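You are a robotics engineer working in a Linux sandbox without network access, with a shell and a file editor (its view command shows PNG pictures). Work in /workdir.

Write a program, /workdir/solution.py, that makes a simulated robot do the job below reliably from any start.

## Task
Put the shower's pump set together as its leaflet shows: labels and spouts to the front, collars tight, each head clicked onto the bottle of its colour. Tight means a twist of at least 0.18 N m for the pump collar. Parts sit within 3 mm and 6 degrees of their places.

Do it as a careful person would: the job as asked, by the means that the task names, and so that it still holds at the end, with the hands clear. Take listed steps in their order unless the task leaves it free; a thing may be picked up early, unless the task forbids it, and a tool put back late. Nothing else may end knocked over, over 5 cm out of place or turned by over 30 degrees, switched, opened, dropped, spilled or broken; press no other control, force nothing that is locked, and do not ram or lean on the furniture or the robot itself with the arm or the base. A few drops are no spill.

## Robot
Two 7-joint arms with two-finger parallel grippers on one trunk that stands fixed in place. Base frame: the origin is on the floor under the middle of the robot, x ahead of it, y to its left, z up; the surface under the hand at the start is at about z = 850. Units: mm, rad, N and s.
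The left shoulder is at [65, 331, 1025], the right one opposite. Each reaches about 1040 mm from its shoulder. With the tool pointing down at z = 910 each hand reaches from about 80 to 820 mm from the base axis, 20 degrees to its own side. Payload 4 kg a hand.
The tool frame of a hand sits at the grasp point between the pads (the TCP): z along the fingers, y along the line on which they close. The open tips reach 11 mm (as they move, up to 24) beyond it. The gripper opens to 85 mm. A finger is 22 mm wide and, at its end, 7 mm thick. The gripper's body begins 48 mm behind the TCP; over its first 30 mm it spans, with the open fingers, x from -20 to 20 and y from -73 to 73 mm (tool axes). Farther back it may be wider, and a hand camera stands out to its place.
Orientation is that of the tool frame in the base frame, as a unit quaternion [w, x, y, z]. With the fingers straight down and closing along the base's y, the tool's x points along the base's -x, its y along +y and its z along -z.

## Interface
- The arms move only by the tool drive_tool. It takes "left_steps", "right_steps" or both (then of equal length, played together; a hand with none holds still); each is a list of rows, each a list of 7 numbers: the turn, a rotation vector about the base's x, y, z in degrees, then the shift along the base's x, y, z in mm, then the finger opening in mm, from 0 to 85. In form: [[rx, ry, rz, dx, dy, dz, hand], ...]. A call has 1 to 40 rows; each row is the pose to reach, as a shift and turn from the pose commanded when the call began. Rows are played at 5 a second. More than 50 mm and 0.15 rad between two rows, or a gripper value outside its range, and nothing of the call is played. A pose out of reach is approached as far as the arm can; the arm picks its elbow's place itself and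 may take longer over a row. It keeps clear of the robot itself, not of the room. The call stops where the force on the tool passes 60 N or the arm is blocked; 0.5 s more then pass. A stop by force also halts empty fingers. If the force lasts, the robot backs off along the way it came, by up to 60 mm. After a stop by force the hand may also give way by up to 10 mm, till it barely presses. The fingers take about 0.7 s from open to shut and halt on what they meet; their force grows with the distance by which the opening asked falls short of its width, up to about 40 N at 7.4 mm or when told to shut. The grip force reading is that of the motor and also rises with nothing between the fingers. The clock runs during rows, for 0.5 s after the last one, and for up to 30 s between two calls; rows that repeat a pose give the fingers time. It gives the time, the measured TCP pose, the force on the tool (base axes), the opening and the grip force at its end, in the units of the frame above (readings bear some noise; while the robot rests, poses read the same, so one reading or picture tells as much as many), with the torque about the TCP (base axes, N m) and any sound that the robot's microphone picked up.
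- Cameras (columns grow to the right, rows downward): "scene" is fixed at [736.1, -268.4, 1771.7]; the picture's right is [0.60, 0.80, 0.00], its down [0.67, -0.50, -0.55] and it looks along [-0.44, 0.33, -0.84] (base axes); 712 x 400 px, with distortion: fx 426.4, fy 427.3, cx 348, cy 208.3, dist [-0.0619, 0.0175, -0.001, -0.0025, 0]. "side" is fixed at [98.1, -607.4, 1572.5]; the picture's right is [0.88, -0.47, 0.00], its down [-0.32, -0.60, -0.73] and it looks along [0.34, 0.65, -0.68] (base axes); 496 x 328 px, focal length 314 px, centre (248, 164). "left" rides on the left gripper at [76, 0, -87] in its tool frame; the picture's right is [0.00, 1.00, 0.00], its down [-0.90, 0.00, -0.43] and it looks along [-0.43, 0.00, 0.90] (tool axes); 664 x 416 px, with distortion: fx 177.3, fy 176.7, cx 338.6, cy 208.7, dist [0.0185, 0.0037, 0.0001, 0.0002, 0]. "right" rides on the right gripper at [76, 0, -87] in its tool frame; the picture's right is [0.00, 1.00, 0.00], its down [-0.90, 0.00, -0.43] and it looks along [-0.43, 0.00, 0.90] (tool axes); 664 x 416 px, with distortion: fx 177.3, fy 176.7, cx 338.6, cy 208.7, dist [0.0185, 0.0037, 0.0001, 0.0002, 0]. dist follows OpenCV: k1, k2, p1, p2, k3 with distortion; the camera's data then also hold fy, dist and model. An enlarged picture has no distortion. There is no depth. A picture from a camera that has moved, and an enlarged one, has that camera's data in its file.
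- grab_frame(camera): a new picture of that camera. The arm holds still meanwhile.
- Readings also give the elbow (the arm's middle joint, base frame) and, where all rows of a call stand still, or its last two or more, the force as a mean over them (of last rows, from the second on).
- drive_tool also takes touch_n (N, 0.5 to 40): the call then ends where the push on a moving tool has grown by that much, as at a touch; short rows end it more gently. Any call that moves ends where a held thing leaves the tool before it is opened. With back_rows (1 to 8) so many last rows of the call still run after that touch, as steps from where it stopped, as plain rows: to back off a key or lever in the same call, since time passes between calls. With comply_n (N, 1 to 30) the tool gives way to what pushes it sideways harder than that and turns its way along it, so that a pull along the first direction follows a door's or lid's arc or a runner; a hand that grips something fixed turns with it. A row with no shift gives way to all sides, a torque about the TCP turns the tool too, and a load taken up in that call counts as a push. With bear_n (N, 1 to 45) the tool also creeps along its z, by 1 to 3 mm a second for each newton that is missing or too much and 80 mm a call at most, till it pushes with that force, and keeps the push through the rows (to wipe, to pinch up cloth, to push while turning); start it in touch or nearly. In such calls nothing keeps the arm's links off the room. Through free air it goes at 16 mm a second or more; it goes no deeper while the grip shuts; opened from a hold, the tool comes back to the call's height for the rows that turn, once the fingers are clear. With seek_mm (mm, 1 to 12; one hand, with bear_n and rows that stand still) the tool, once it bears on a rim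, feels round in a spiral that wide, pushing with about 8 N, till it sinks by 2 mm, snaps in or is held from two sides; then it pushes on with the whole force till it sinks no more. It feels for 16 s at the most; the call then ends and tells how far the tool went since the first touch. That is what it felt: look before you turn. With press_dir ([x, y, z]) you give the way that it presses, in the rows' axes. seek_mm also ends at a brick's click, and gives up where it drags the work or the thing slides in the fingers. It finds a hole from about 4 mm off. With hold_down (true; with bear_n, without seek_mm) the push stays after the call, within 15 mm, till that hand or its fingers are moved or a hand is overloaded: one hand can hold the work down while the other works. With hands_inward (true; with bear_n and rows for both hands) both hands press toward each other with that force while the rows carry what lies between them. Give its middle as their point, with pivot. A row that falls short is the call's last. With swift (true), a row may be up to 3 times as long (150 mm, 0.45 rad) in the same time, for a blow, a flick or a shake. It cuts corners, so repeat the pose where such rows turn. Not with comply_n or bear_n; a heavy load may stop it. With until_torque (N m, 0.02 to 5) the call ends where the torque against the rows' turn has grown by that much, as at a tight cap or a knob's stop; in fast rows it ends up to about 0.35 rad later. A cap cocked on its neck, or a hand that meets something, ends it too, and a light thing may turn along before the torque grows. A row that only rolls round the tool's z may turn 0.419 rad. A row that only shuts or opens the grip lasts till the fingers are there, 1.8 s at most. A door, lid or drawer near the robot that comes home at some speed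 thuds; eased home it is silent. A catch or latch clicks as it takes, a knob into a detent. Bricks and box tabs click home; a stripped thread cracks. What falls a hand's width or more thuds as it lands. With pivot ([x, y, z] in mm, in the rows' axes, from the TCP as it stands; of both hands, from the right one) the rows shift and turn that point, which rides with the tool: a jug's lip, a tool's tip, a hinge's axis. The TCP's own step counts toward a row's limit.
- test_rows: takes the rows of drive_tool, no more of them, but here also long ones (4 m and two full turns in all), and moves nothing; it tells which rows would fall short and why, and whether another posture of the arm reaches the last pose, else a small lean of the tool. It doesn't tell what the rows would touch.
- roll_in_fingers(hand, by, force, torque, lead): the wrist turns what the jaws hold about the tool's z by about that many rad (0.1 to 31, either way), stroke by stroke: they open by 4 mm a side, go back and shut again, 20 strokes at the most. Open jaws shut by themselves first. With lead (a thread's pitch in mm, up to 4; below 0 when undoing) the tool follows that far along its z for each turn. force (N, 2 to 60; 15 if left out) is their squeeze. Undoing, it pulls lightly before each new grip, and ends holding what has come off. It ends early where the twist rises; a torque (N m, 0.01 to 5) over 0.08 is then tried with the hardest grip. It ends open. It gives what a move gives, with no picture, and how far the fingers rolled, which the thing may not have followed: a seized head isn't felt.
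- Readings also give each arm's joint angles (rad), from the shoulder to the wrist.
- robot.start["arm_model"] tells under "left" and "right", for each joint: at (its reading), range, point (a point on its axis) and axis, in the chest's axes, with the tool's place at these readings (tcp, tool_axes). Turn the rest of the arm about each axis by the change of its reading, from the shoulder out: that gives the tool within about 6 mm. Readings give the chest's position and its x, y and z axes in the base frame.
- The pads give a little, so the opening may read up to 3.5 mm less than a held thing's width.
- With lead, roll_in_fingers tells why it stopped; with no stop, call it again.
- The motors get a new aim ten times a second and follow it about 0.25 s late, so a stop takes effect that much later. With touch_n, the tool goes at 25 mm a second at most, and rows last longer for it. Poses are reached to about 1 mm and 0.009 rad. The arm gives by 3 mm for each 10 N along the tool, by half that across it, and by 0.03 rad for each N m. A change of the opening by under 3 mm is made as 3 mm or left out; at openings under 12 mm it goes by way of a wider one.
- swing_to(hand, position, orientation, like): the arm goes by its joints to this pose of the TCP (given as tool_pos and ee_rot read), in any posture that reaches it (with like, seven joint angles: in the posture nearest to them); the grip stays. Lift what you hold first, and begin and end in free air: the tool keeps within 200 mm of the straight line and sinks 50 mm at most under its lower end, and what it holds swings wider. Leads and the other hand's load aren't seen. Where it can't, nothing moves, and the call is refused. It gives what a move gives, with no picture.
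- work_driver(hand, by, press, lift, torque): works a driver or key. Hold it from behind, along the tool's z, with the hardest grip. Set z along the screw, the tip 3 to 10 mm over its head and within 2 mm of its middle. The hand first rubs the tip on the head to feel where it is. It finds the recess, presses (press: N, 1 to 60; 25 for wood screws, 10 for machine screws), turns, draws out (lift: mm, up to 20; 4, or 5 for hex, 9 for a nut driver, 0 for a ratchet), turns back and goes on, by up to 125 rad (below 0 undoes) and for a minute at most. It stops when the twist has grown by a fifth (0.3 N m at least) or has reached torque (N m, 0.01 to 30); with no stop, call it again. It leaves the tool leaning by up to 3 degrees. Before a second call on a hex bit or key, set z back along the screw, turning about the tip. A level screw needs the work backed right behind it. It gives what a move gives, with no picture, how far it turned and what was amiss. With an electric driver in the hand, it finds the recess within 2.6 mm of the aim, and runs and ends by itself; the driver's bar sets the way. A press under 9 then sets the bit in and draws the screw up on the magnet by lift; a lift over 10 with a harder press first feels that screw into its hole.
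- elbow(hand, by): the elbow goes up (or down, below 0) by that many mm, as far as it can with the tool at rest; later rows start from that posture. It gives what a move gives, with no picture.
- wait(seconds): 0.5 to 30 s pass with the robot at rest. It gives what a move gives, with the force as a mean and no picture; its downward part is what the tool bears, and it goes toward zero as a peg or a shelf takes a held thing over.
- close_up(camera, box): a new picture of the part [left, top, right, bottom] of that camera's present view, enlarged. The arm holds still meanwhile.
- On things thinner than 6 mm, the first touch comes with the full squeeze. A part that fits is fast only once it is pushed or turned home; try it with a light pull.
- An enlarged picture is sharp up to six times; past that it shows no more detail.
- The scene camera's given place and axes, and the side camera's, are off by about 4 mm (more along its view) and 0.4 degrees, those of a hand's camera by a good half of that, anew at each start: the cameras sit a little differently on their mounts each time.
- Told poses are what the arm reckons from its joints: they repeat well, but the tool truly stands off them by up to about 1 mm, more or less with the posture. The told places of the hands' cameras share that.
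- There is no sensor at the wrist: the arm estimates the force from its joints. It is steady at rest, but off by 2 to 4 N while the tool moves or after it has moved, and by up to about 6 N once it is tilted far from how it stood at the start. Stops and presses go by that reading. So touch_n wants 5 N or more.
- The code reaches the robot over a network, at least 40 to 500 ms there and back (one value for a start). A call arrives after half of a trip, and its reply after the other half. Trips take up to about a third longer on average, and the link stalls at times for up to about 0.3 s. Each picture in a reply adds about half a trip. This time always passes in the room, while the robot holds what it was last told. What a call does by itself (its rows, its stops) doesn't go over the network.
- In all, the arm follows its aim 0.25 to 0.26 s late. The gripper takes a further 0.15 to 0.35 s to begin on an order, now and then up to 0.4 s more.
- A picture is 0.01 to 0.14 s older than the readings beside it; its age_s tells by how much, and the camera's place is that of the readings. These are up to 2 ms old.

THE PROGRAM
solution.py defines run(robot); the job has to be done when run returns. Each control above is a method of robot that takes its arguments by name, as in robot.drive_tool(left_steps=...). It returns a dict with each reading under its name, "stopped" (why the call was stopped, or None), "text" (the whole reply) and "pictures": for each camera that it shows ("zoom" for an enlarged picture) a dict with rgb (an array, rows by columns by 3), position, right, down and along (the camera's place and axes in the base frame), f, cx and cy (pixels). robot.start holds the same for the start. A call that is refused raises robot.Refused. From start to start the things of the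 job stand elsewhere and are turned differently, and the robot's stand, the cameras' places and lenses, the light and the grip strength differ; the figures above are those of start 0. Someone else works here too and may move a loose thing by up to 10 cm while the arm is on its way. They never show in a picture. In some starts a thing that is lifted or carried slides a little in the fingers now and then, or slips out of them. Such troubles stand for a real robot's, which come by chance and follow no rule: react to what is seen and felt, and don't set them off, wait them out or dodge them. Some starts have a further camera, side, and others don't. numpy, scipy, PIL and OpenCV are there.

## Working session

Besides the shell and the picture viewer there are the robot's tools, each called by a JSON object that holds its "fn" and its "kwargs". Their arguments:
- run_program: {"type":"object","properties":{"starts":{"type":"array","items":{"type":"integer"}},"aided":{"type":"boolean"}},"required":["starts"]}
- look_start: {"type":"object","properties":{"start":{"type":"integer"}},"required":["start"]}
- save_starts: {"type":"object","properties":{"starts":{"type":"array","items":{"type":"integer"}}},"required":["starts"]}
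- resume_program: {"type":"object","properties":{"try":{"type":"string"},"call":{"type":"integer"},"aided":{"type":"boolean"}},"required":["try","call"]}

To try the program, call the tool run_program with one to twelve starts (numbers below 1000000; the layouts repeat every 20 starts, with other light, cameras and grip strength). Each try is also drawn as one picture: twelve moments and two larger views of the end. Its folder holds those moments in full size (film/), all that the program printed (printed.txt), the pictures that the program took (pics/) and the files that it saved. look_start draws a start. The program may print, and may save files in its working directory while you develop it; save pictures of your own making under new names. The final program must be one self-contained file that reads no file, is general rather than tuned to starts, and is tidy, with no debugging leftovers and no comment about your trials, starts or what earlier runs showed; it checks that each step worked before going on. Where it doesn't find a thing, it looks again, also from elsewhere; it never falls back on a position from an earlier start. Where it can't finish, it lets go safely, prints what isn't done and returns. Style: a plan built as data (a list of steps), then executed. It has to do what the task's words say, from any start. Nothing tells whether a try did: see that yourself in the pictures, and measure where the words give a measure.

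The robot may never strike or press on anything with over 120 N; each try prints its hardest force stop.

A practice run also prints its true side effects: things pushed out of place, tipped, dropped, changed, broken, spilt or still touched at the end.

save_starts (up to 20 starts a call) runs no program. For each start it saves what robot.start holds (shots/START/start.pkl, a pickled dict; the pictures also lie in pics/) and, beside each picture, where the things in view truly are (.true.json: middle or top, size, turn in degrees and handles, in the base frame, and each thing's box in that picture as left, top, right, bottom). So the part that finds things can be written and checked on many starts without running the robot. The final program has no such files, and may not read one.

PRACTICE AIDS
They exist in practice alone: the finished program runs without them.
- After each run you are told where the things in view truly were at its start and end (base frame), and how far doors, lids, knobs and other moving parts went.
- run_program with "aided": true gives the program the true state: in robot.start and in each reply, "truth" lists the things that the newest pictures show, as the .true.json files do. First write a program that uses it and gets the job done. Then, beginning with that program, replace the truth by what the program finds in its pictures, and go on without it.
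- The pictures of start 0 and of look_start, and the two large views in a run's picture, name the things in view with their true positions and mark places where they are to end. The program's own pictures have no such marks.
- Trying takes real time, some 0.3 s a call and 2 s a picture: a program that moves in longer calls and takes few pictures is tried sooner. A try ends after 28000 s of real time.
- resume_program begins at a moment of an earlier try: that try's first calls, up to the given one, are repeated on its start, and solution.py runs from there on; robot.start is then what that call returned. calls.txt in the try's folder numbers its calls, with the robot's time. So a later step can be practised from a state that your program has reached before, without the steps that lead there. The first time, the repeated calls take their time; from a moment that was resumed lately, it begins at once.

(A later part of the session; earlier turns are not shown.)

```bash
cd /workdir; cat src/10_geometry.py src/20_shapes.py
```

```text
"""Puts the shower's pump set together as its leaflet shows.

The hand cameras find the caddy and the parts by fitting their shapes to close-ups. One hand fits each
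part while the other one watches. make_plan lists the steps; run carries them out and checks each.
"""

import contextlib
import functools
import itertools
from dataclasses import dataclass, field

import cv2
import numpy as np
from scipy.optimize import minimize
from scipy.spatial import ConvexHull
from scipy.spatial.transform import Rotation

# ---------------------------------------------------------------------------
# Geometry. Lengths are in mm, angles in degrees, poses are 4 x 4 matrices.
# ---------------------------------------------------------------------------

UP = np.array([0.0, 0.0, 1.0])
norm = np.linalg.norm
inv = np.linalg.inv


def unit(v):
    return v / (norm(v, axis=-1, keepdims=True) + 1e-12)


def wrap(angle):
    return (angle + 180.0) % 360.0 - 180.0


def heading(v):
    return float(np.degrees(np.arctan2(v[1], v[0])))


def angle_between(a, b):
    return float(np.degrees(np.arccos(np.clip(unit(a) @ unit(b), -1.0, 1.0))))


def shift(x=0.0, y=0.0, z=0.0):
    pose = np.eye(4)
    pose[:3, 3] = x, y, z
    return pose


def turn(x=0.0, y=0.0, z=0.0):
    pose = np.eye(4)
    pose[:3, :3] = cv2.Rodrigues(np.radians([x, y, z]).astype(float))[0]
    return pose


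def turn_vector(pose):
    return Rotation.from_matrix(pose[:3, :3]).as_rotvec(degrees=True)


def turn_onto(a, b):
    """The least turn that takes direction a to direction b."""
    return turn(*(unit(np.cross(a, b)) * angle_between(a, b)))


def carry(pose, points):
    return np.asarray(points, float) @ pose[:3, :3].T + pose[:3, 3]


def lean_of(pose):
    return angle_between(pose[:3, 2], UP)


def span(low, high, step):
    return np.linspace(low, high, int(round(abs(high - low) / step)) + 1)


def around(limit, step):
    """Zero and the steps to either side of it, the smallest first."""
    return sorted(step * np.arange(-(limit // step), limit // step + 1), key=abs)


def grid(*axes):
    return np.stack(np.meshgrid(*axes, indexing="ij"), -1).reshape(-1, len(axes)).astype(float)


# An edge is a table of samples: point, tangent, radius, slope. Where the radius
# is not zero, the point lies on the axis of a round body and the edge is that
# body's outline as the camera sees it.


def line(a, b, r0=0.0, r1=0.0, step=1.2):
    a, b = np.array(a, float), np.array(b, float)
    length = norm(b - a)
    count = max(2, int(length / step))
    t = ((np.arange(count) + 0.5) / count)[:, None]
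    slope = (abs(r1) - abs(r0)) / length
    return np.hstack([a + t * (b - a), 0 * t + unit(b - a), r0 + t * (r1 - r0), 0 * t + slope])


def flanks(a, b, r0, r1, step=1.2):
    return np.vstack([line(a, b, r0, r1, step), line(a, b, -r0, -r1, step)])


def ring(z, r, x=0.0, y=0.0, step=1.2):
    t = np.linspace(0, 2 * np.pi, max(12, int(2 * np.pi * r / step)), endpoint=False)
    c, s, o = np.cos(t), np.sin(t), 0 * t
    return np.stack([x + r * c, y + r * s, z + o, -s, c, o, o, o], 1)


def polygon(corners, step=3.0):
    return np.vstack([line(a, b, step=step) for a, b in zip(corners, np.roll(corners, 1, 0))])


def rectangle(x, y, z, half_x, half_y, step=3.0):
    signs = ((-1, -1), (1, -1), (1, 1), (-1, 1))
    return polygon([(x + i * half_x, y + j * half_y, z) for i, j in signs], step)


class Rod:
    """A solid cylinder or cut cone from a to b; plain numbers are heights on the z axis."""

    def __init__(self, a, b, r0, r1=None):
        self.a, self.b = (UP * end if np.isscalar(end) else np.array(end, float) for end in (a, b))
        self.r0, self.r1 = r0, r0 if r1 is None else r1
        self.length, self.axis = norm(self.b - self.a), unit(self.b - self.a)

    def distance(self, points):
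        offset = points - self.a
        along = offset @ self.axis
        radial = np.sqrt(np.maximum(np.einsum("...i,...i", offset, offset) - along**2, 0))
        side = radial - self.r0 - (self.r1 - self.r0) * np.clip(along / self.length, 0, 1)
        end = np.maximum(-along, along - self.length)
        return np.where((side > 0) & (end > 0), np.hypot(side, end), np.maximum(side, end))

    def outline(self):
        return [flanks(self.a, self.b, self.r0, self.r1)]

    def surface(self):
        step = max(4.0, max(self.r0, self.r1) / 3.5)
        frame = shift(*self.a) @ turn_onto(UP, self.axis)
        heights = span(0, self.length, min(step, self.length))
        rings = [(z, np.interp(z, (0, self.length), (self.r0, self.r1))) for z in heights]
        rings += [(z, r) for z, top in (rings[0], rings[-1]) for r in np.arange(step / 2, top, step)]
        return carry(frame, np.vstack([ring(z, r, step=step)[:, :3] for z, r in rings]))


class Block:
    """A solid box between two corners, with its edges rounded by a radius."""

    def __init__(self, low, high, radius=0.0):
        self.middle = (np.array(low, float) + high) / 2
        self.half = abs(np.array(high, float) - low) / 2
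        self.radius = radius

    def distance(self, points):
        q = abs(points - self.middle) - self.half + self.radius
        return norm(np.maximum(q, 0), axis=-1) + np.minimum(q.max(-1), 0) - self.radius

    def outline(self):
        if not self.radius:
            return []
        corners = self.middle + grid((-1, 1), (-1, 1), (-1, 1)) * (self.half - self.radius)
        pairs = [(a, b) for a, b in itertools.combinations(corners, 2) if np.sum(a != b) == 1]
        return [flanks(a, b, self.radius, self.radius, max(1.0, norm(a - b) / 60)) for a, b in pairs]

    def surface(self):
        step = max(4.0, np.median(self.half) / 2.2)
        points = grid(*(span(-h, h, min(step, 2 * h)) for h in self.half))
        return self.middle + points[(abs(points) > self.half - 1e-6).any(1)]


class Placed:
    """A solid at a pose within its body."""

    def __init__(self, solid, pose):
        self.solid, self.pose = solid, pose

    def distance(self, points):
        return self.solid.distance(carry(inv(self.pose), points))

    def surface(self):
        return carry(self.pose, self.solid.surface())


class Shape:
    """A rigid body: its solids, the edges that show in pictures, and how true to size those are.

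    Hints are pairs of a vote and an edge that is too vague to fit, or that must not show.
    """

    def __init__(self, solids, edges=(), outlined=True, tolerance=0.3, hints=()):
        self.solids, self.tolerance = solids, tolerance
        edges = [*edges, *(edge for solid in solids if outlined for edge in solid.outline())]
        voted = [*((1.0, edge) for edge in edges), *hints]
        self.edges = np.vstack([edge for _, edge in voted])
        self.votes = np.concatenate([np.full(len(edge), vote) for vote, edge in voted])
        self.skin = self.surface()
        self.middle = (self.skin.min(0) + self.skin.max(0)) / 2
        self.half = self.skin.max(0) - self.middle
        self.reach = norm(self.skin - self.middle, axis=1).max()

    def surface(self):
        points = np.vstack([solid.surface() for solid in self.solids])
        return points[self.distance(points) > -0.1]

    def corners(self):
        """For each solid, the points that span it."""
        return [points[ConvexHull(points).vertices] for points in (solid.surface() for solid in self.solids)]

    def distance(self, points):
        return np.min([solid.distance(points) for solid in self.solids], 0)

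    def gap(self, pose, points, limit):
        """The distance of each point from the body at that pose, up to a limit."""
        local = carry(inv(pose), points)
        near = np.all(abs(local - self.middle) < self.half + limit, -1)
        gaps = np.full(near.shape, float(limit))
        if near.any():
            gaps[near] = np.minimum(self.distance(local[near]), limit)
        return gaps

    def footprint(self, pose):
        """Seen from above at that pose: points within the body, and points just round it."""
        skin = carry(pose, self.skin)
        axes = [span(low - 8, high + 8, max(2.5, self.reach / 12)) for low, high in zip(skin.min(0), skin.max(0))]
        columns = grid(*axes).reshape(-1, len(axes[2]), 3)
        gaps = self.gap(pose, columns, 9)
        points, gaps = columns[np.arange(len(gaps)), gaps.argmin(1)], gaps.min(1)
        return points[gaps < 0], points[(gaps > 2) & (gaps < 7)]

    def hides(self, pose, points, eye, margin=-0.12):
        """Which points the body hides from the eye."""
        rays = unit(eye - points)
        to_middle = carry(pose, self.middle) - points
        nearest = np.sum(to_middle * rays, 1)
        tested = (norm(to_middle - rays * nearest[:, None], axis=1) < self.reach + 1) & (nearest > -self.reach)
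        steps = np.arange(0, 2 * self.reach, min(2.5, max(1.0, self.reach / 30)))
        along = np.maximum(nearest[tested] - self.reach, 0.6)[:, None] + steps
        along = np.minimum(along, norm(eye - points[tested], axis=1)[:, None] - 25)
        marched = points[tested, None] + rays[tested, None] * along[..., None]
        tested[tested] = (self.gap(pose, marched, 3.0) < margin).any(1)
        return tested

    def contour(self, pose, eye):
        """Points and tangents of all edges as seen from the eye, and which of them exist."""
        points, tangents = carry(pose, self.edges[:, :3]), self.edges[:, 3:6] @ pose[:3, :3].T
        radius, slope = self.edges[:, 6:7], self.edges[:, 7:8]
        along = np.sum((eye - points) * tangents, 1, keepdims=True)
        across = eye - points - along * tangents
        cosine = (abs(radius) + slope * along) / (norm(across, axis=1, keepdims=True) + 1e-9)
        sine = np.sign(radius) * np.sqrt(np.maximum(1 - cosine**2, 0))
        outward = cosine * unit(across) + sine * np.cross(tangents, unit(across))
        return points + abs(radius) * outward, tangents + slope * outward, abs(cosine[:, 0]) < 0.97


# ---------------------------------------------------------------------------
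# The shapes of the kit. Each origin is the middle of the foot; the front is -y.
# ---------------------------------------------------------------------------

POCKETS = {"orange": (-76, 24), "green": (0, 24), "blue": (76, 24)}
FUNNEL_SOCKET, BRUSH_SOCKET = (-40, -34), (45, -34)
CADDY_FLOOR, TRAY_FLOOR, NOMINAL_TABLE = 16.0, 5.0, 850.0


def post(x, y, low, high, radius):
    return Rod((x, y, low), (x, y, high), radius)


def caddy_shape():
    solids, edges = [Block((-120, -60, 0), (120, 60, CADDY_FLOOR), 2)], []
    for (x, y), top, outer, inner in ((FUNNEL_SOCKET, 40, 10.3, 4.9), (BRUSH_SOCKET, 44, 11.8, 6.4)):
        solids.append(post(x, y, CADDY_FLOOR, top, outer))
        edges += [ring(top, outer, x, y), ring(top, inner, x, y)]
    for x, y in POCKETS.values():
        edges += [rectangle(x, y, 41.7, half, half) for half in (26.85, 32.7)]
        for side in (-1, 1):
            solids.append(Block((x + side * 26.85, y - 32.7, 16), (x + side * 32.7, y + 32.7, 41.7)))
            solids.append(Block((x - 32.7, y + side * 26.85, 16), (x + 32.7, y + side * 32.7, 41.7)))
    return Shape(solids, edges, tolerance=0.1)


def tray_shape(holders):
    solids = [Block((-125, -130, 0), (125, 130, TRAY_FLOOR))]
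    for side in (-1, 1):
        solids.append(Block((side * 122, -130, 0), (side * 125, 130, 9)))
        solids.append(Block((-125, side * 127, 0), (125, side * 130, 9)))
    solids += [post(x, y, TRAY_FLOOR, top, radius) for x, y, top, radius in holders]
    rims = [ring(top, radius, x, y, 3.0) for x, y, top, radius in holders]
    return Shape(solids, [rectangle(0, 0, z, 124.8, 129.8, 5.0) for z in (0, 9)] + rims)


def tip_of(opening):
    """How far the finger tips reach beyond the TCP; they swing on links of 57.5 mm."""
    return np.sqrt(57.5**2 - (opening / 2 - 5.7) ** 2) - 33.6


@functools.lru_cache(maxsize=64)
def gripper_shape(opening):
    """The hand in its tool frame: palm, wrist, plug, camera and both fingers."""
    tip, y = tip_of(opening), opening / 2 - 0.1
    solids = [
        Block((-20, -43, -102), (20, 43, -48)),
        Rod(-200, -101, 39),
        Block((-57, -16, -120), (-28, 16, -82)),
        Block((38, -8, -127), (70, 8, -100)),
        Block((63, -15, -116), (98, 15, -82)),
        Block((30, -47, -170), (80, 47, -143)),
    ]
    edges = []
    for s in (-1, 1):
        solids += [
            Block((-11, s * y, tip - 37.5), (11, s * (y + 6.7), tip)),
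            Block((-7.5, s * (y + 6), tip - 38), (7.5, s * (y + 13.8), tip - 5)),
            Block((-17, s * (y + 2), tip - 56), (17, s * (y + 16), tip - 37)),
            Block((-19.5, s * 8, -50), (19.5, s * (y + 16), tip - 56)),
            Rod((0, s * (y + 26), tip - 48), (0, s * (58 + y / 6), -62 - y / 2), 10),
        ]
        edges += [
            line((-10.5, s * y, tip - 8), (-10.5, s * y, tip - 28)),
            line((11, s * (y + 1.5), tip - 2.95), (11, s * (y + 6), tip - 2.95), step=0.25),
            line((11, s * (y + 6.7), tip - 3), (11, s * (y + 6.7), tip - 20)),
            line((11, s * (y + 1.58), tip - 4), (11, s * (y + 1.58), tip - 28)),
        ]
    return Shape(solids, edges, outlined=False, tolerance=0.0)


CADDY = caddy_shape()
SMALL_PARTS_TRAY = tray_shape(
    [(-42, y, 13, 9.8) for y in (92, 37, -18)]
    + [(-92, y, 11, 9.8) for y in (92, 38, -16)]
    + [(95, y, 11, 3.6) for y in (89, 21, -47)]
)
TALL_PARTS_TRAY = tray_shape(
    [(-1, y, 35, 6.3) for y in (-90, -28, 34)] + [(-80, -68.5, 26, 7), (-79, 20.5, 32, 9)]
)
LEAFLET_LEAN = turn(y=30.5)
LEAFLET = Shape(
    [Placed(Block((0, -212, 0), (6, 212, 303)), LEAFLET_LEAN)],
    [polygon(carry(LEAFLET_LEAN, [(0, -212, 0), (0, 212, 0), (0, 212, 303), (0, -212, 303)]), 6.0)],
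    outlined=False,
)
BOTTLE = Shape(
    [Block((-25.85, -25.85, 0), (25.85, 25.85, 97.6), 5.7), Rod(97.6, 113.5, 12.4)],
    [ring(113.5, 12.3, step=2), ring(113.5, 9.6, step=2), ring(97.8, 12.7, step=2)],
)
BARREL = Shape(
    [Rod(108.1, 110.1, 12.1), Rod(69.5, 108.1, 9), Rod(62, 69.5, 2.6, 9), Rod(0, 62, 2.6)],
    [ring(110.1, 12.1), ring(108.1, 12.1), ring(110.1, 6.55), ring(69.5, 9), ring(0, 2.6)],
)
SPRING = Shape(
    [Rod(0.5, 21.2, 5.85)],
    [ring(0.5, 5.85), ring(21.2, 5.85, step=0.6), ring(21.2, 4.85, step=0.6)],
    hints=[(-0.7, ring(z, 5.5, step=0.6)) for z in (-2.5, 24.2)] + [(0.5, ring(z, 5.85)) for z in span(3, 19, 2)],
)
PISTON = Shape(
    [Rod(0, 0.8, 5.3, 6.05), Rod(0.8, 10, 6.05), Rod(10, 43.1, 4.1), Rod(43.1, 44, 4.1, 3.35)],
    [ring(0.8, 6.05, step=0.8), ring(10, 6.05, step=0.8), ring(43.1, 4.1), ring(44, 3.35, step=0.5)],
)
COLLAR = Shape(
    [Rod(0, 13.6, 15.9), Rod(13.6, 16.9, 15.9, 15), Rod(16.9, 21, 15, 7.6)],
    [ring(0, 15.9), ring(0, 13), ring(16.9, 15), ring(21, 4.75, step=0.6)],
)
HEAD = Shape(
    [
        Rod(0, 16.5, 11),
        Rod(16.5, 18, 11, 9.5),
        Rod((0, -8, 13), (0, -30, 12), 3.8, 3.7),
        Rod((0, -30, 12), (0, -37.3, 8), 3.7, 3.3),
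    ],
    [ring(0, 11), ring(0, 4.7, step=0.6), ring(16.5, 11), ring(18, 9.5)],
)
FUNNEL = Shape(
    [Rod(46, 55.7, 21.1), Rod(25.5, 46, 4.2, 21.1), Rod(0, 25.5, 4.2)],
    [ring(55.7, 21.1), ring(55.7, 18.4), ring(46, 21.1), ring(0, 4.2)],
)
BRUSH = Shape(
    [Rod(71, 104, 10.35), Rod(58, 71, 1.2), Rod(0, 58, 5.9)],
    [ring(104, 10.25), ring(71, 10.35), ring(58, 5.9), ring(0, 5.9)],
)
```

```bash
cd /workdir; cat src/30_vision.py
```

```text
# ---------------------------------------------------------------------------
# Pictures, and how shapes are fitted to them.
# ---------------------------------------------------------------------------

EDGE_DIRECTIONS = 8
TRAY_GREY = 120.0

# Ranges of hue, saturation and value, once the trays' grey is balanced to TRAY_GREY.
TINTS = {
    "orange": ((12, 36), (0.68, 1), (0.42, 9)),
    "amber": ((22, 48), (0.57, 1), (0.56, 9)),
    "green": ((85, 160), (0.28, 1), (0.12, 9)),
    "blue": ((195, 245), (0.38, 1), (0.15, 9)),
    "yellow": ((35, 60), (0.68, 1), (0.2, 9)),
    "red": ((-20, 14), (0.48, 1), (0.15, 9)),
    "purple": ((255, 310), (0.35, 1), (0.1, 9)),
    "white": ((-40, 320), (0, 0.22), (0.56, 9)),
    "paper": ((-40, 320), (0, 0.3), (0.3, 9)),
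    "grey": ((-40, 320), (0, 0.28), (0.15, 9)),
    "black": ((-40, 320), (0, 0.5), (0, 0.29)),
}


def picture_pose(picture):
    pose = shift(*picture["position"])
    axes = np.array([picture["right"], picture["down"], picture["along"]]).T
    pose[:3, :3] = Rotation.from_matrix(axes).as_matrix()
    return pose


def sample(image, pixels):
    column, row = np.moveaxis(np.rint(pixels).astype(int), -1, 0)
    return image[np.clip(row, 0, image.shape[0] - 1), np.clip(column, 0, image.shape[1] - 1)]


class Camera:
    """A hand camera: its mount as told and as measured, and its white balance.

    The skew is how far, as it watches the other hand work, it sees things off where that hand sees them.
    """

    def __init__(self, told):
        self.told = self.mount = told
        self.gains = np.ones(3, np.float32)
        self.skew = np.zeros(3)


class View:
    """A close-up, with the pose and the opening that the hand had then."""

    def __init__(self, picture, camera, tool, opening):
        self.rgb, self.focus = np.asarray(picture["rgb"], np.uint8), float(picture["f"])
        self.centre = np.array([picture["cx"], picture["cy"]]) - 0.5
        self.camera, self.tool = camera, tool
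        self.hand = gripper_shape(round(float(np.clip(opening, 0, 85.5)), 1))

    @property
    def pose(self):
        return self.tool @ self.camera.mount

    @property
    def eye(self):
        return self.pose[:3, 3]

    def pixels(self, seen):
        return seen[..., :2] / np.maximum(seen[..., 2:], 1.0) * self.focus + self.centre

    def project(self, points):
        return self.pixels(carry(inv(self.pose), points))

    def scale(self, point):
        """Pixels per mm at the point."""
        return self.focus / np.maximum(carry(inv(self.pose), point)[..., 2], 1.0)

    def frames(self, pixels):
        return np.all((pixels > 3) & (pixels < np.array(self.rgb.shape[1::-1]) - 4), -1)

    def silhouette(self, shape, pose):
        mask = np.zeros(self.rgb.shape[:2], np.uint8)
        seen = inv(self.pose) @ pose
        for corners in shape.corners:
            points = carry(seen, corners)
            if points[:, 2].min() > 5:
                cv2.fillConvexPoly(mask, cv2.convexHull(np.int32(8 * self.pixels(points))), 1, shift=3)
        return mask

    def tint(self, name):
        """For each pixel, how much it looks like that colour, or like coiled wire."""
        colours = cv2.GaussianBlur(self.rgb * self.camera.gains, (0, 0), 0.6)
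        if name == "wire":
            grey = np.log(colours.mean(2) + 40)
            ridges = cv2.morphologyEx(grey, cv2.MORPH_TOPHAT, cv2.getStructuringElement(cv2.MORPH_ELLIPSE, (5, 5)))
            return np.clip(4 * cv2.GaussianBlur(np.clip((ridges - 0.05) / 0.06, 0, 1), (0, 0), 2.0), 0, 1)
        hsv = cv2.cvtColor(colours / 255, cv2.COLOR_RGB2HSV)
        hsv[..., 0] = (hsv[..., 0] + 40) % 360 - 40
        low, high = np.array(TINTS[name], float).T
        return cv2.inRange(hsv, low, high) / np.float32(255)

    @functools.lru_cache(maxsize=10)
    def slopes(self):
        image = cv2.GaussianBlur(np.sqrt(self.rgb.astype(np.float32) + 8) * 20, (0, 0), 1.0)
        return cv2.Sobel(image, -1, 1, 0) / 8, cv2.Sobel(image, -1, 0, 1) / 8

    @functools.lru_cache(maxsize=10)
    def edge_gaps(self):
        """For each pixel and direction, the distance to the nearest edge that runs that way."""
        gx, gy = self.slopes()
        xx, yy, xy = (gx * gx).sum(2), (gy * gy).sum(2), (gx * gy).sum(2)
        angle, strength = 0.5 * np.arctan2(2 * xy, xx - yy), 50 * np.sqrt(xx + yy)
        dx, dy = (np.int16(strength * part(angle)) for part in (np.cos, np.sin))
        edges = cv2.Canny(dx, dy, 110, 220, L2gradient=True) > 0
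        ways = np.arange(EDGE_DIRECTIONS, dtype=np.float32) * np.float32(np.pi / EDGE_DIRECTIONS)
        blanks = [np.uint8(~(edges & (abs(np.cos(angle - way)) > 0.93))) for way in ways]
        return np.dstack([cv2.distanceTransform(blank, cv2.DIST_L2, 3).clip(0, 99) for blank in blanks])


class Outline:
    """Those edges of a shape that one view shows, and their matches in the picture."""

    def __init__(self, view, shape, pose, others=()):
        points, tangents, shown = shape.contour(pose, view.eye)
        shown &= view.frames(view.project(points))
        hand = [] if shape is view.hand else [(view.hand, view.tool)]
        for body, place in [*hand, *others]:
            shown[shown] = ~body.hides(place, points[shown], view.eye, 0.3)
        shown[shown] = ~shape.hides(pose, points[shown], view.eye)
        self.view, self.count, self.votes = view, int(shown.sum()), shape.votes[shown]
        self.points, self.tangents = carry(inv(pose), points[shown]), tangents[shown] @ pose[:3, :3]
        self.doubt = np.hypot(1.0, shape.tolerance * view.scale(points[shown]))

    def trace(self, seen):
        """Pixels and normals of the edges, for a pose of the shape in the camera's frame."""
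        pixels = self.view.pixels(carry(seen, self.points))
        way = unit(self.view.pixels(carry(seen, self.points + 0.1 * self.tangents)) - pixels)
        return pixels, way[:, ::-1] * (-1, 1)

    def agreement(self, pose, shifts, slack):
        """For each shift of the pose, how many samples lie within the slack (mm) of an edge."""
        normals = self.trace(inv(self.view.pose) @ pose)[1]
        way = np.rint(np.arctan2(normals[:, 1], normals[:, 0]) / np.pi * EDGE_DIRECTIONS).astype(int)
        pixels = self.view.project(carry(pose, self.points) + shifts[:, None])
        gaps = self.view.edge_gaps()
        column, row = np.moveaxis(np.clip(np.rint(pixels), 0, np.array(gaps.shape[1::-1]) - 1).astype(int), -1, 0)
        reach = np.maximum(1.5, slack * self.view.scale(carry(pose, self.points)))
        return np.exp(-0.5 * (gaps[row, column, way % EDGE_DIRECTIONS] / reach) ** 2) @ self.votes

    def match(self, seen, reach):
        """Looks for an edge on either side of each sample, up to that many pixels away."""
        pixels, self.normals = self.trace(seen)
        steps = np.arange(-reach - 1, reach + 1.1, 0.5)
        probes = np.float32(pixels[:, None] + self.normals[:, None] * steps[:, None])
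        gx, gy = (cv2.remap(slope, probes, None, cv2.INTER_LINEAR) for slope in self.view.slopes())
        nx, ny = self.normals[:, None, :1], self.normals[:, None, 1:]
        across, along = norm(gx * nx + gy * ny, axis=2), norm(gy * nx - gx * ny, axis=2)
        here = across[:, 2:-2]
        peaks = (here > across[:, 1:-3]) & (here >= across[:, 3:-1]) & (here > np.maximum(1.5, 2 * along[:, 2:-2]))
        merit = peaks * np.sqrt(here) * np.exp(-2 * (steps[2:-2] / reach) ** 2)
        each, best = np.arange(self.count), merit.argmax(1) + 2
        before, at, after = (across[each, best + k] for k in (-2, 0, 2))
        offsets = steps[best] + np.clip(0.5 * (before - after) / (before - 2 * at + after - 1e-9), -0.5, 0.5)
        self.matches = pixels + self.normals * offsets[:, None]
        self.matched = (merit.max(1) > 0) & (self.votes == 1)

    def misses(self, seen):
        pixels = self.view.pixels(carry(seen, self.points))
        return (np.sum((pixels - self.matches) * self.normals, 1) / self.doubt)[self.matched]


def fit(outlines, seen_at, spread, reaches=(8, 5, 3, 3)):
    """The changes that lay the outlines onto their pictures' edges.

    seen_at gives, for a vector of changes, each shape's pose in its camera's frame;
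    spread tells how large each change is expected to be.
    """
    spread = np.asarray(spread, float)
    axes = np.diag(spread)[spread > 0]
    shown = [index for index, outline in enumerate(outlines) if outline.count]
    amounts = np.zeros(len(axes))

    def misses(amounts):
        poses = seen_at(amounts @ axes)
        return np.concatenate([[], *(outlines[index].misses(poses[index]) for index in shown)])

    for reach in reaches:
        poses = seen_at(amounts @ axes)
        for index in shown:
            outlines[index].match(poses[index], reach)
        now, step = misses(amounts), np.zeros(len(axes))
        slopes = np.array([(misses(amounts + 1e-4 * way) - now) / 1e-4 for way in np.eye(len(axes))])
        for _ in range(8):
            weights = 0.5 / (1 + ((now + step @ slopes) / (reach / 4)) ** 2) ** 2
            weighted = slopes * weights
            step = -np.linalg.solve(weighted @ slopes.T + np.eye(len(axes)), weighted @ now + amounts)
        amounts = amounts + step
    return amounts @ axes


def nudged(pose, change, pivot=(0, 0, 0)):
    """The pose shifted and turned in its parent's axes, about a point of its own."""
    centre = carry(pose, pivot)
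    return shift(*(centre + change[:3])) @ turn(*change[3:6]) @ shift(*-centre) @ pose


def upended(shape, pose):
    return pose @ nudged(np.eye(4), (0, 0, 0, 0, 180, 0), shape.middle)


def support(outlines, pose):
    """The share of the outlines that lies on edges of the pictures."""
    hits = sum(outline.agreement(pose, np.zeros((1, 3)), 0.4)[0] for outline in outlines if outline.count)
    return hits / max(12, sum(outline.votes.clip(0).sum() for outline in outlines))


def tint_peaks(views, marks, rests, low, high, step, count, tints=None):
    """The poses over a rectangle at which the marks fall best on their tints in all views.

    A mark is a tint, a weight and points; a rest is a pose over the base frame's origin.
    """
    pad = int(max(norm(points, axis=1).max() for _, _, points in marks) / step) + 2
    columns, rows = (int((b - a) / step) + 1 for a, b in zip(low, high))
    cells = grid(np.arange(-pad, columns + pad), np.arange(-pad, rows + pad), [0]) * step + (*low, 0)
    tints = tints or {tint: [view.tint(tint) for view in views] for tint, _, _ in marks}

    @functools.lru_cache(maxsize=None)
    def layer(tint, height):
        total, seen = 0.0, 0.3
        for view, mask in zip(views, tints[tint]):
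            pixels = view.project(cells + UP * height)
            shown = view.frames(pixels)
            total, seen = total + shown * sample(mask, pixels), seen + shown
        return np.float32(total / seen).reshape(columns + 2 * pad, rows + 2 * pad)

    scores = np.zeros((len(rests), columns, rows), np.float32)
    for score, rest in zip(scores, rests):
        for tint, weight, points in marks:
            for i, j, k in np.rint(carry(rest, points) / step).astype(int) + (pad, pad, 0):
                score += weight / len(points) * layer(tint, k * step)[i : i + columns, j : j + rows]
    best, peaks, clear = scores.max(0), [], int(10 / step) + 1
    for _ in range(count):
        i, j = np.unravel_index(best.argmax(), best.shape)
        peaks.append((best[i, j], shift(low[0] + i * step, low[1] + j * step) @ rests[scores[:, i, j].argmax()]))
        best[max(0, i - clear) : i + clear + 1, max(0, j - clear) : j + clear + 1] = -9
    return peaks


def coverage(views, evidence, shape, pose):
    """The evidence within a shape's silhouettes, and their area, both as solid angles."""
    sums = np.array([0.0, 1e-9])
    for view, weights in zip(views, evidence):
        mask = view.silhouette(shape, pose)
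        if area := cv2.countNonZero(mask) / view.focus**2:
            sums += cv2.mean(weights, mask)[0] * area, area
    return sums


def fill_silhouettes(views, evidence, shape, pose):
    """Shifts and turns a shape until its silhouettes take in the most evidence."""

    def lack(change):
        return -coverage(views, evidence, shape, nudged(pose, change, shape.middle))[0]

    change, steps = np.zeros(6), np.repeat([max(5, shape.reach / 4), 15], 3)
    for size in (1.0, -0.7, 0.3):
        simplex = change + size * np.vstack([np.zeros(6), np.diag(steps)])
        change = minimize(lack, change, method="Nelder-Mead", options={"initial_simplex": simplex, "maxfev": 150}).x
    return nudged(pose, change, shape.middle)


def balance(camera, views, points):
    """Sets the camera's white balance by the trays, which are most of what is grey at these points."""
    pixels = [view.project(points) for view in views]
    colours = np.vstack([sample(view.rgb, p[view.frames(p)]) for view, p in zip(views, pixels)]) + 1.0
    saturation = 1 - colours.min(1) / colours.max(1)
    grey = saturation < np.mean(np.percentile(saturation, (15, 70)))
    camera.gains = np.float32(TRAY_GREY / np.median(colours[grey], 0))


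def outlines_of(views, shape, pose, others=()):
    return [outline for view in views if (outline := Outline(view, shape, pose, others)).count]


def best_trial(outlines, poses, shifts, slack):
    """Of all the poses with all the shifts, the one whose outlines lie best on edges."""
    votes = np.zeros((len(poses), len(shifts))) - 1e-3 * norm(shifts, axis=1)
    for outline in outlines:
        votes += [outline.agreement(pose, shifts, slack) for pose in poses]
    pose, offset = np.unravel_index(votes.argmax(), votes.shape)
    return shift(*shifts[offset]) @ poses[pose]


def align(views, shape, pose, slide, spread, others=(), reaches=(6, 4, 3)):
    """Slides a shape onto the edges in the views, by up to slide mm, and fits it there.

    Gives the pose and its support; spread is as for fit, in the base frame's axes.
    """
    outlines = outlines_of(views, shape, pose, others)
    if not outlines:
        return pose, 0.0
    step = max(0.5, slide / 6)
    trials = [nudged(pose, (0, 0, 0, 0, 0, yaw), shape.middle) for yaw in around(2 * spread[5], 1.0)]
    pose = best_trial(outlines, trials, grid(around(slide, step), around(slide, step), [0]), step)
    eyes = np.array([inv(outline.view.pose) for outline in outlines])
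    change = fit(outlines, lambda change: eyes @ nudged(pose, change, shape.middle), spread, reaches)
    pose = nudged(pose, change, shape.middle)
    return pose, support(outlines, pose)


def calibrate(camera, finger_views, views, shape, pose):
    """Measures the camera's mount by the fingers and by a level shape seen from several sides."""
    camera.mount = camera.told
    fingers = [Outline(view, view.hand, view.tool) for view in finger_views]
    shifts = grid(span(-8.4, 8.4, 0.7), span(-8.4, 8.4, 0.7), span(-14, 14, 1.0))
    votes = sum(f.agreement(f.view.tool, shifts @ f.view.tool[:3, :3].T, 0.4) for f in fingers)
    camera.mount = mount = shift(*-shifts[votes.argmax()]) @ camera.told
    for slide in (12, 4):
        pose, _ = align(views, shape, pose, slide, (3, 3, 3, 0, 0, 2), reaches=(10, 7, 5))
    outlines = [Outline(view, shape, pose) for view in views]

    def seen_at(change):
        eye, place = inv(nudged(mount, change[:6])), nudged(pose, change[6:])
        return [eye] * len(fingers) + [eye @ inv(view.tool) @ place for view in views]

    change = fit(fingers + outlines, seen_at, (2, 2, 2, 0.3, 0.3, 0.3, 2, 2, 2, 0, 0, 1), (6, 5, 4, 3, 3))
    camera.mount, pose = nudged(mount, change[:6]), nudged(pose, change[6:])
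    return pose, support(outlines, pose), np.mean([support([f], f.view.tool) for f in fingers])
```

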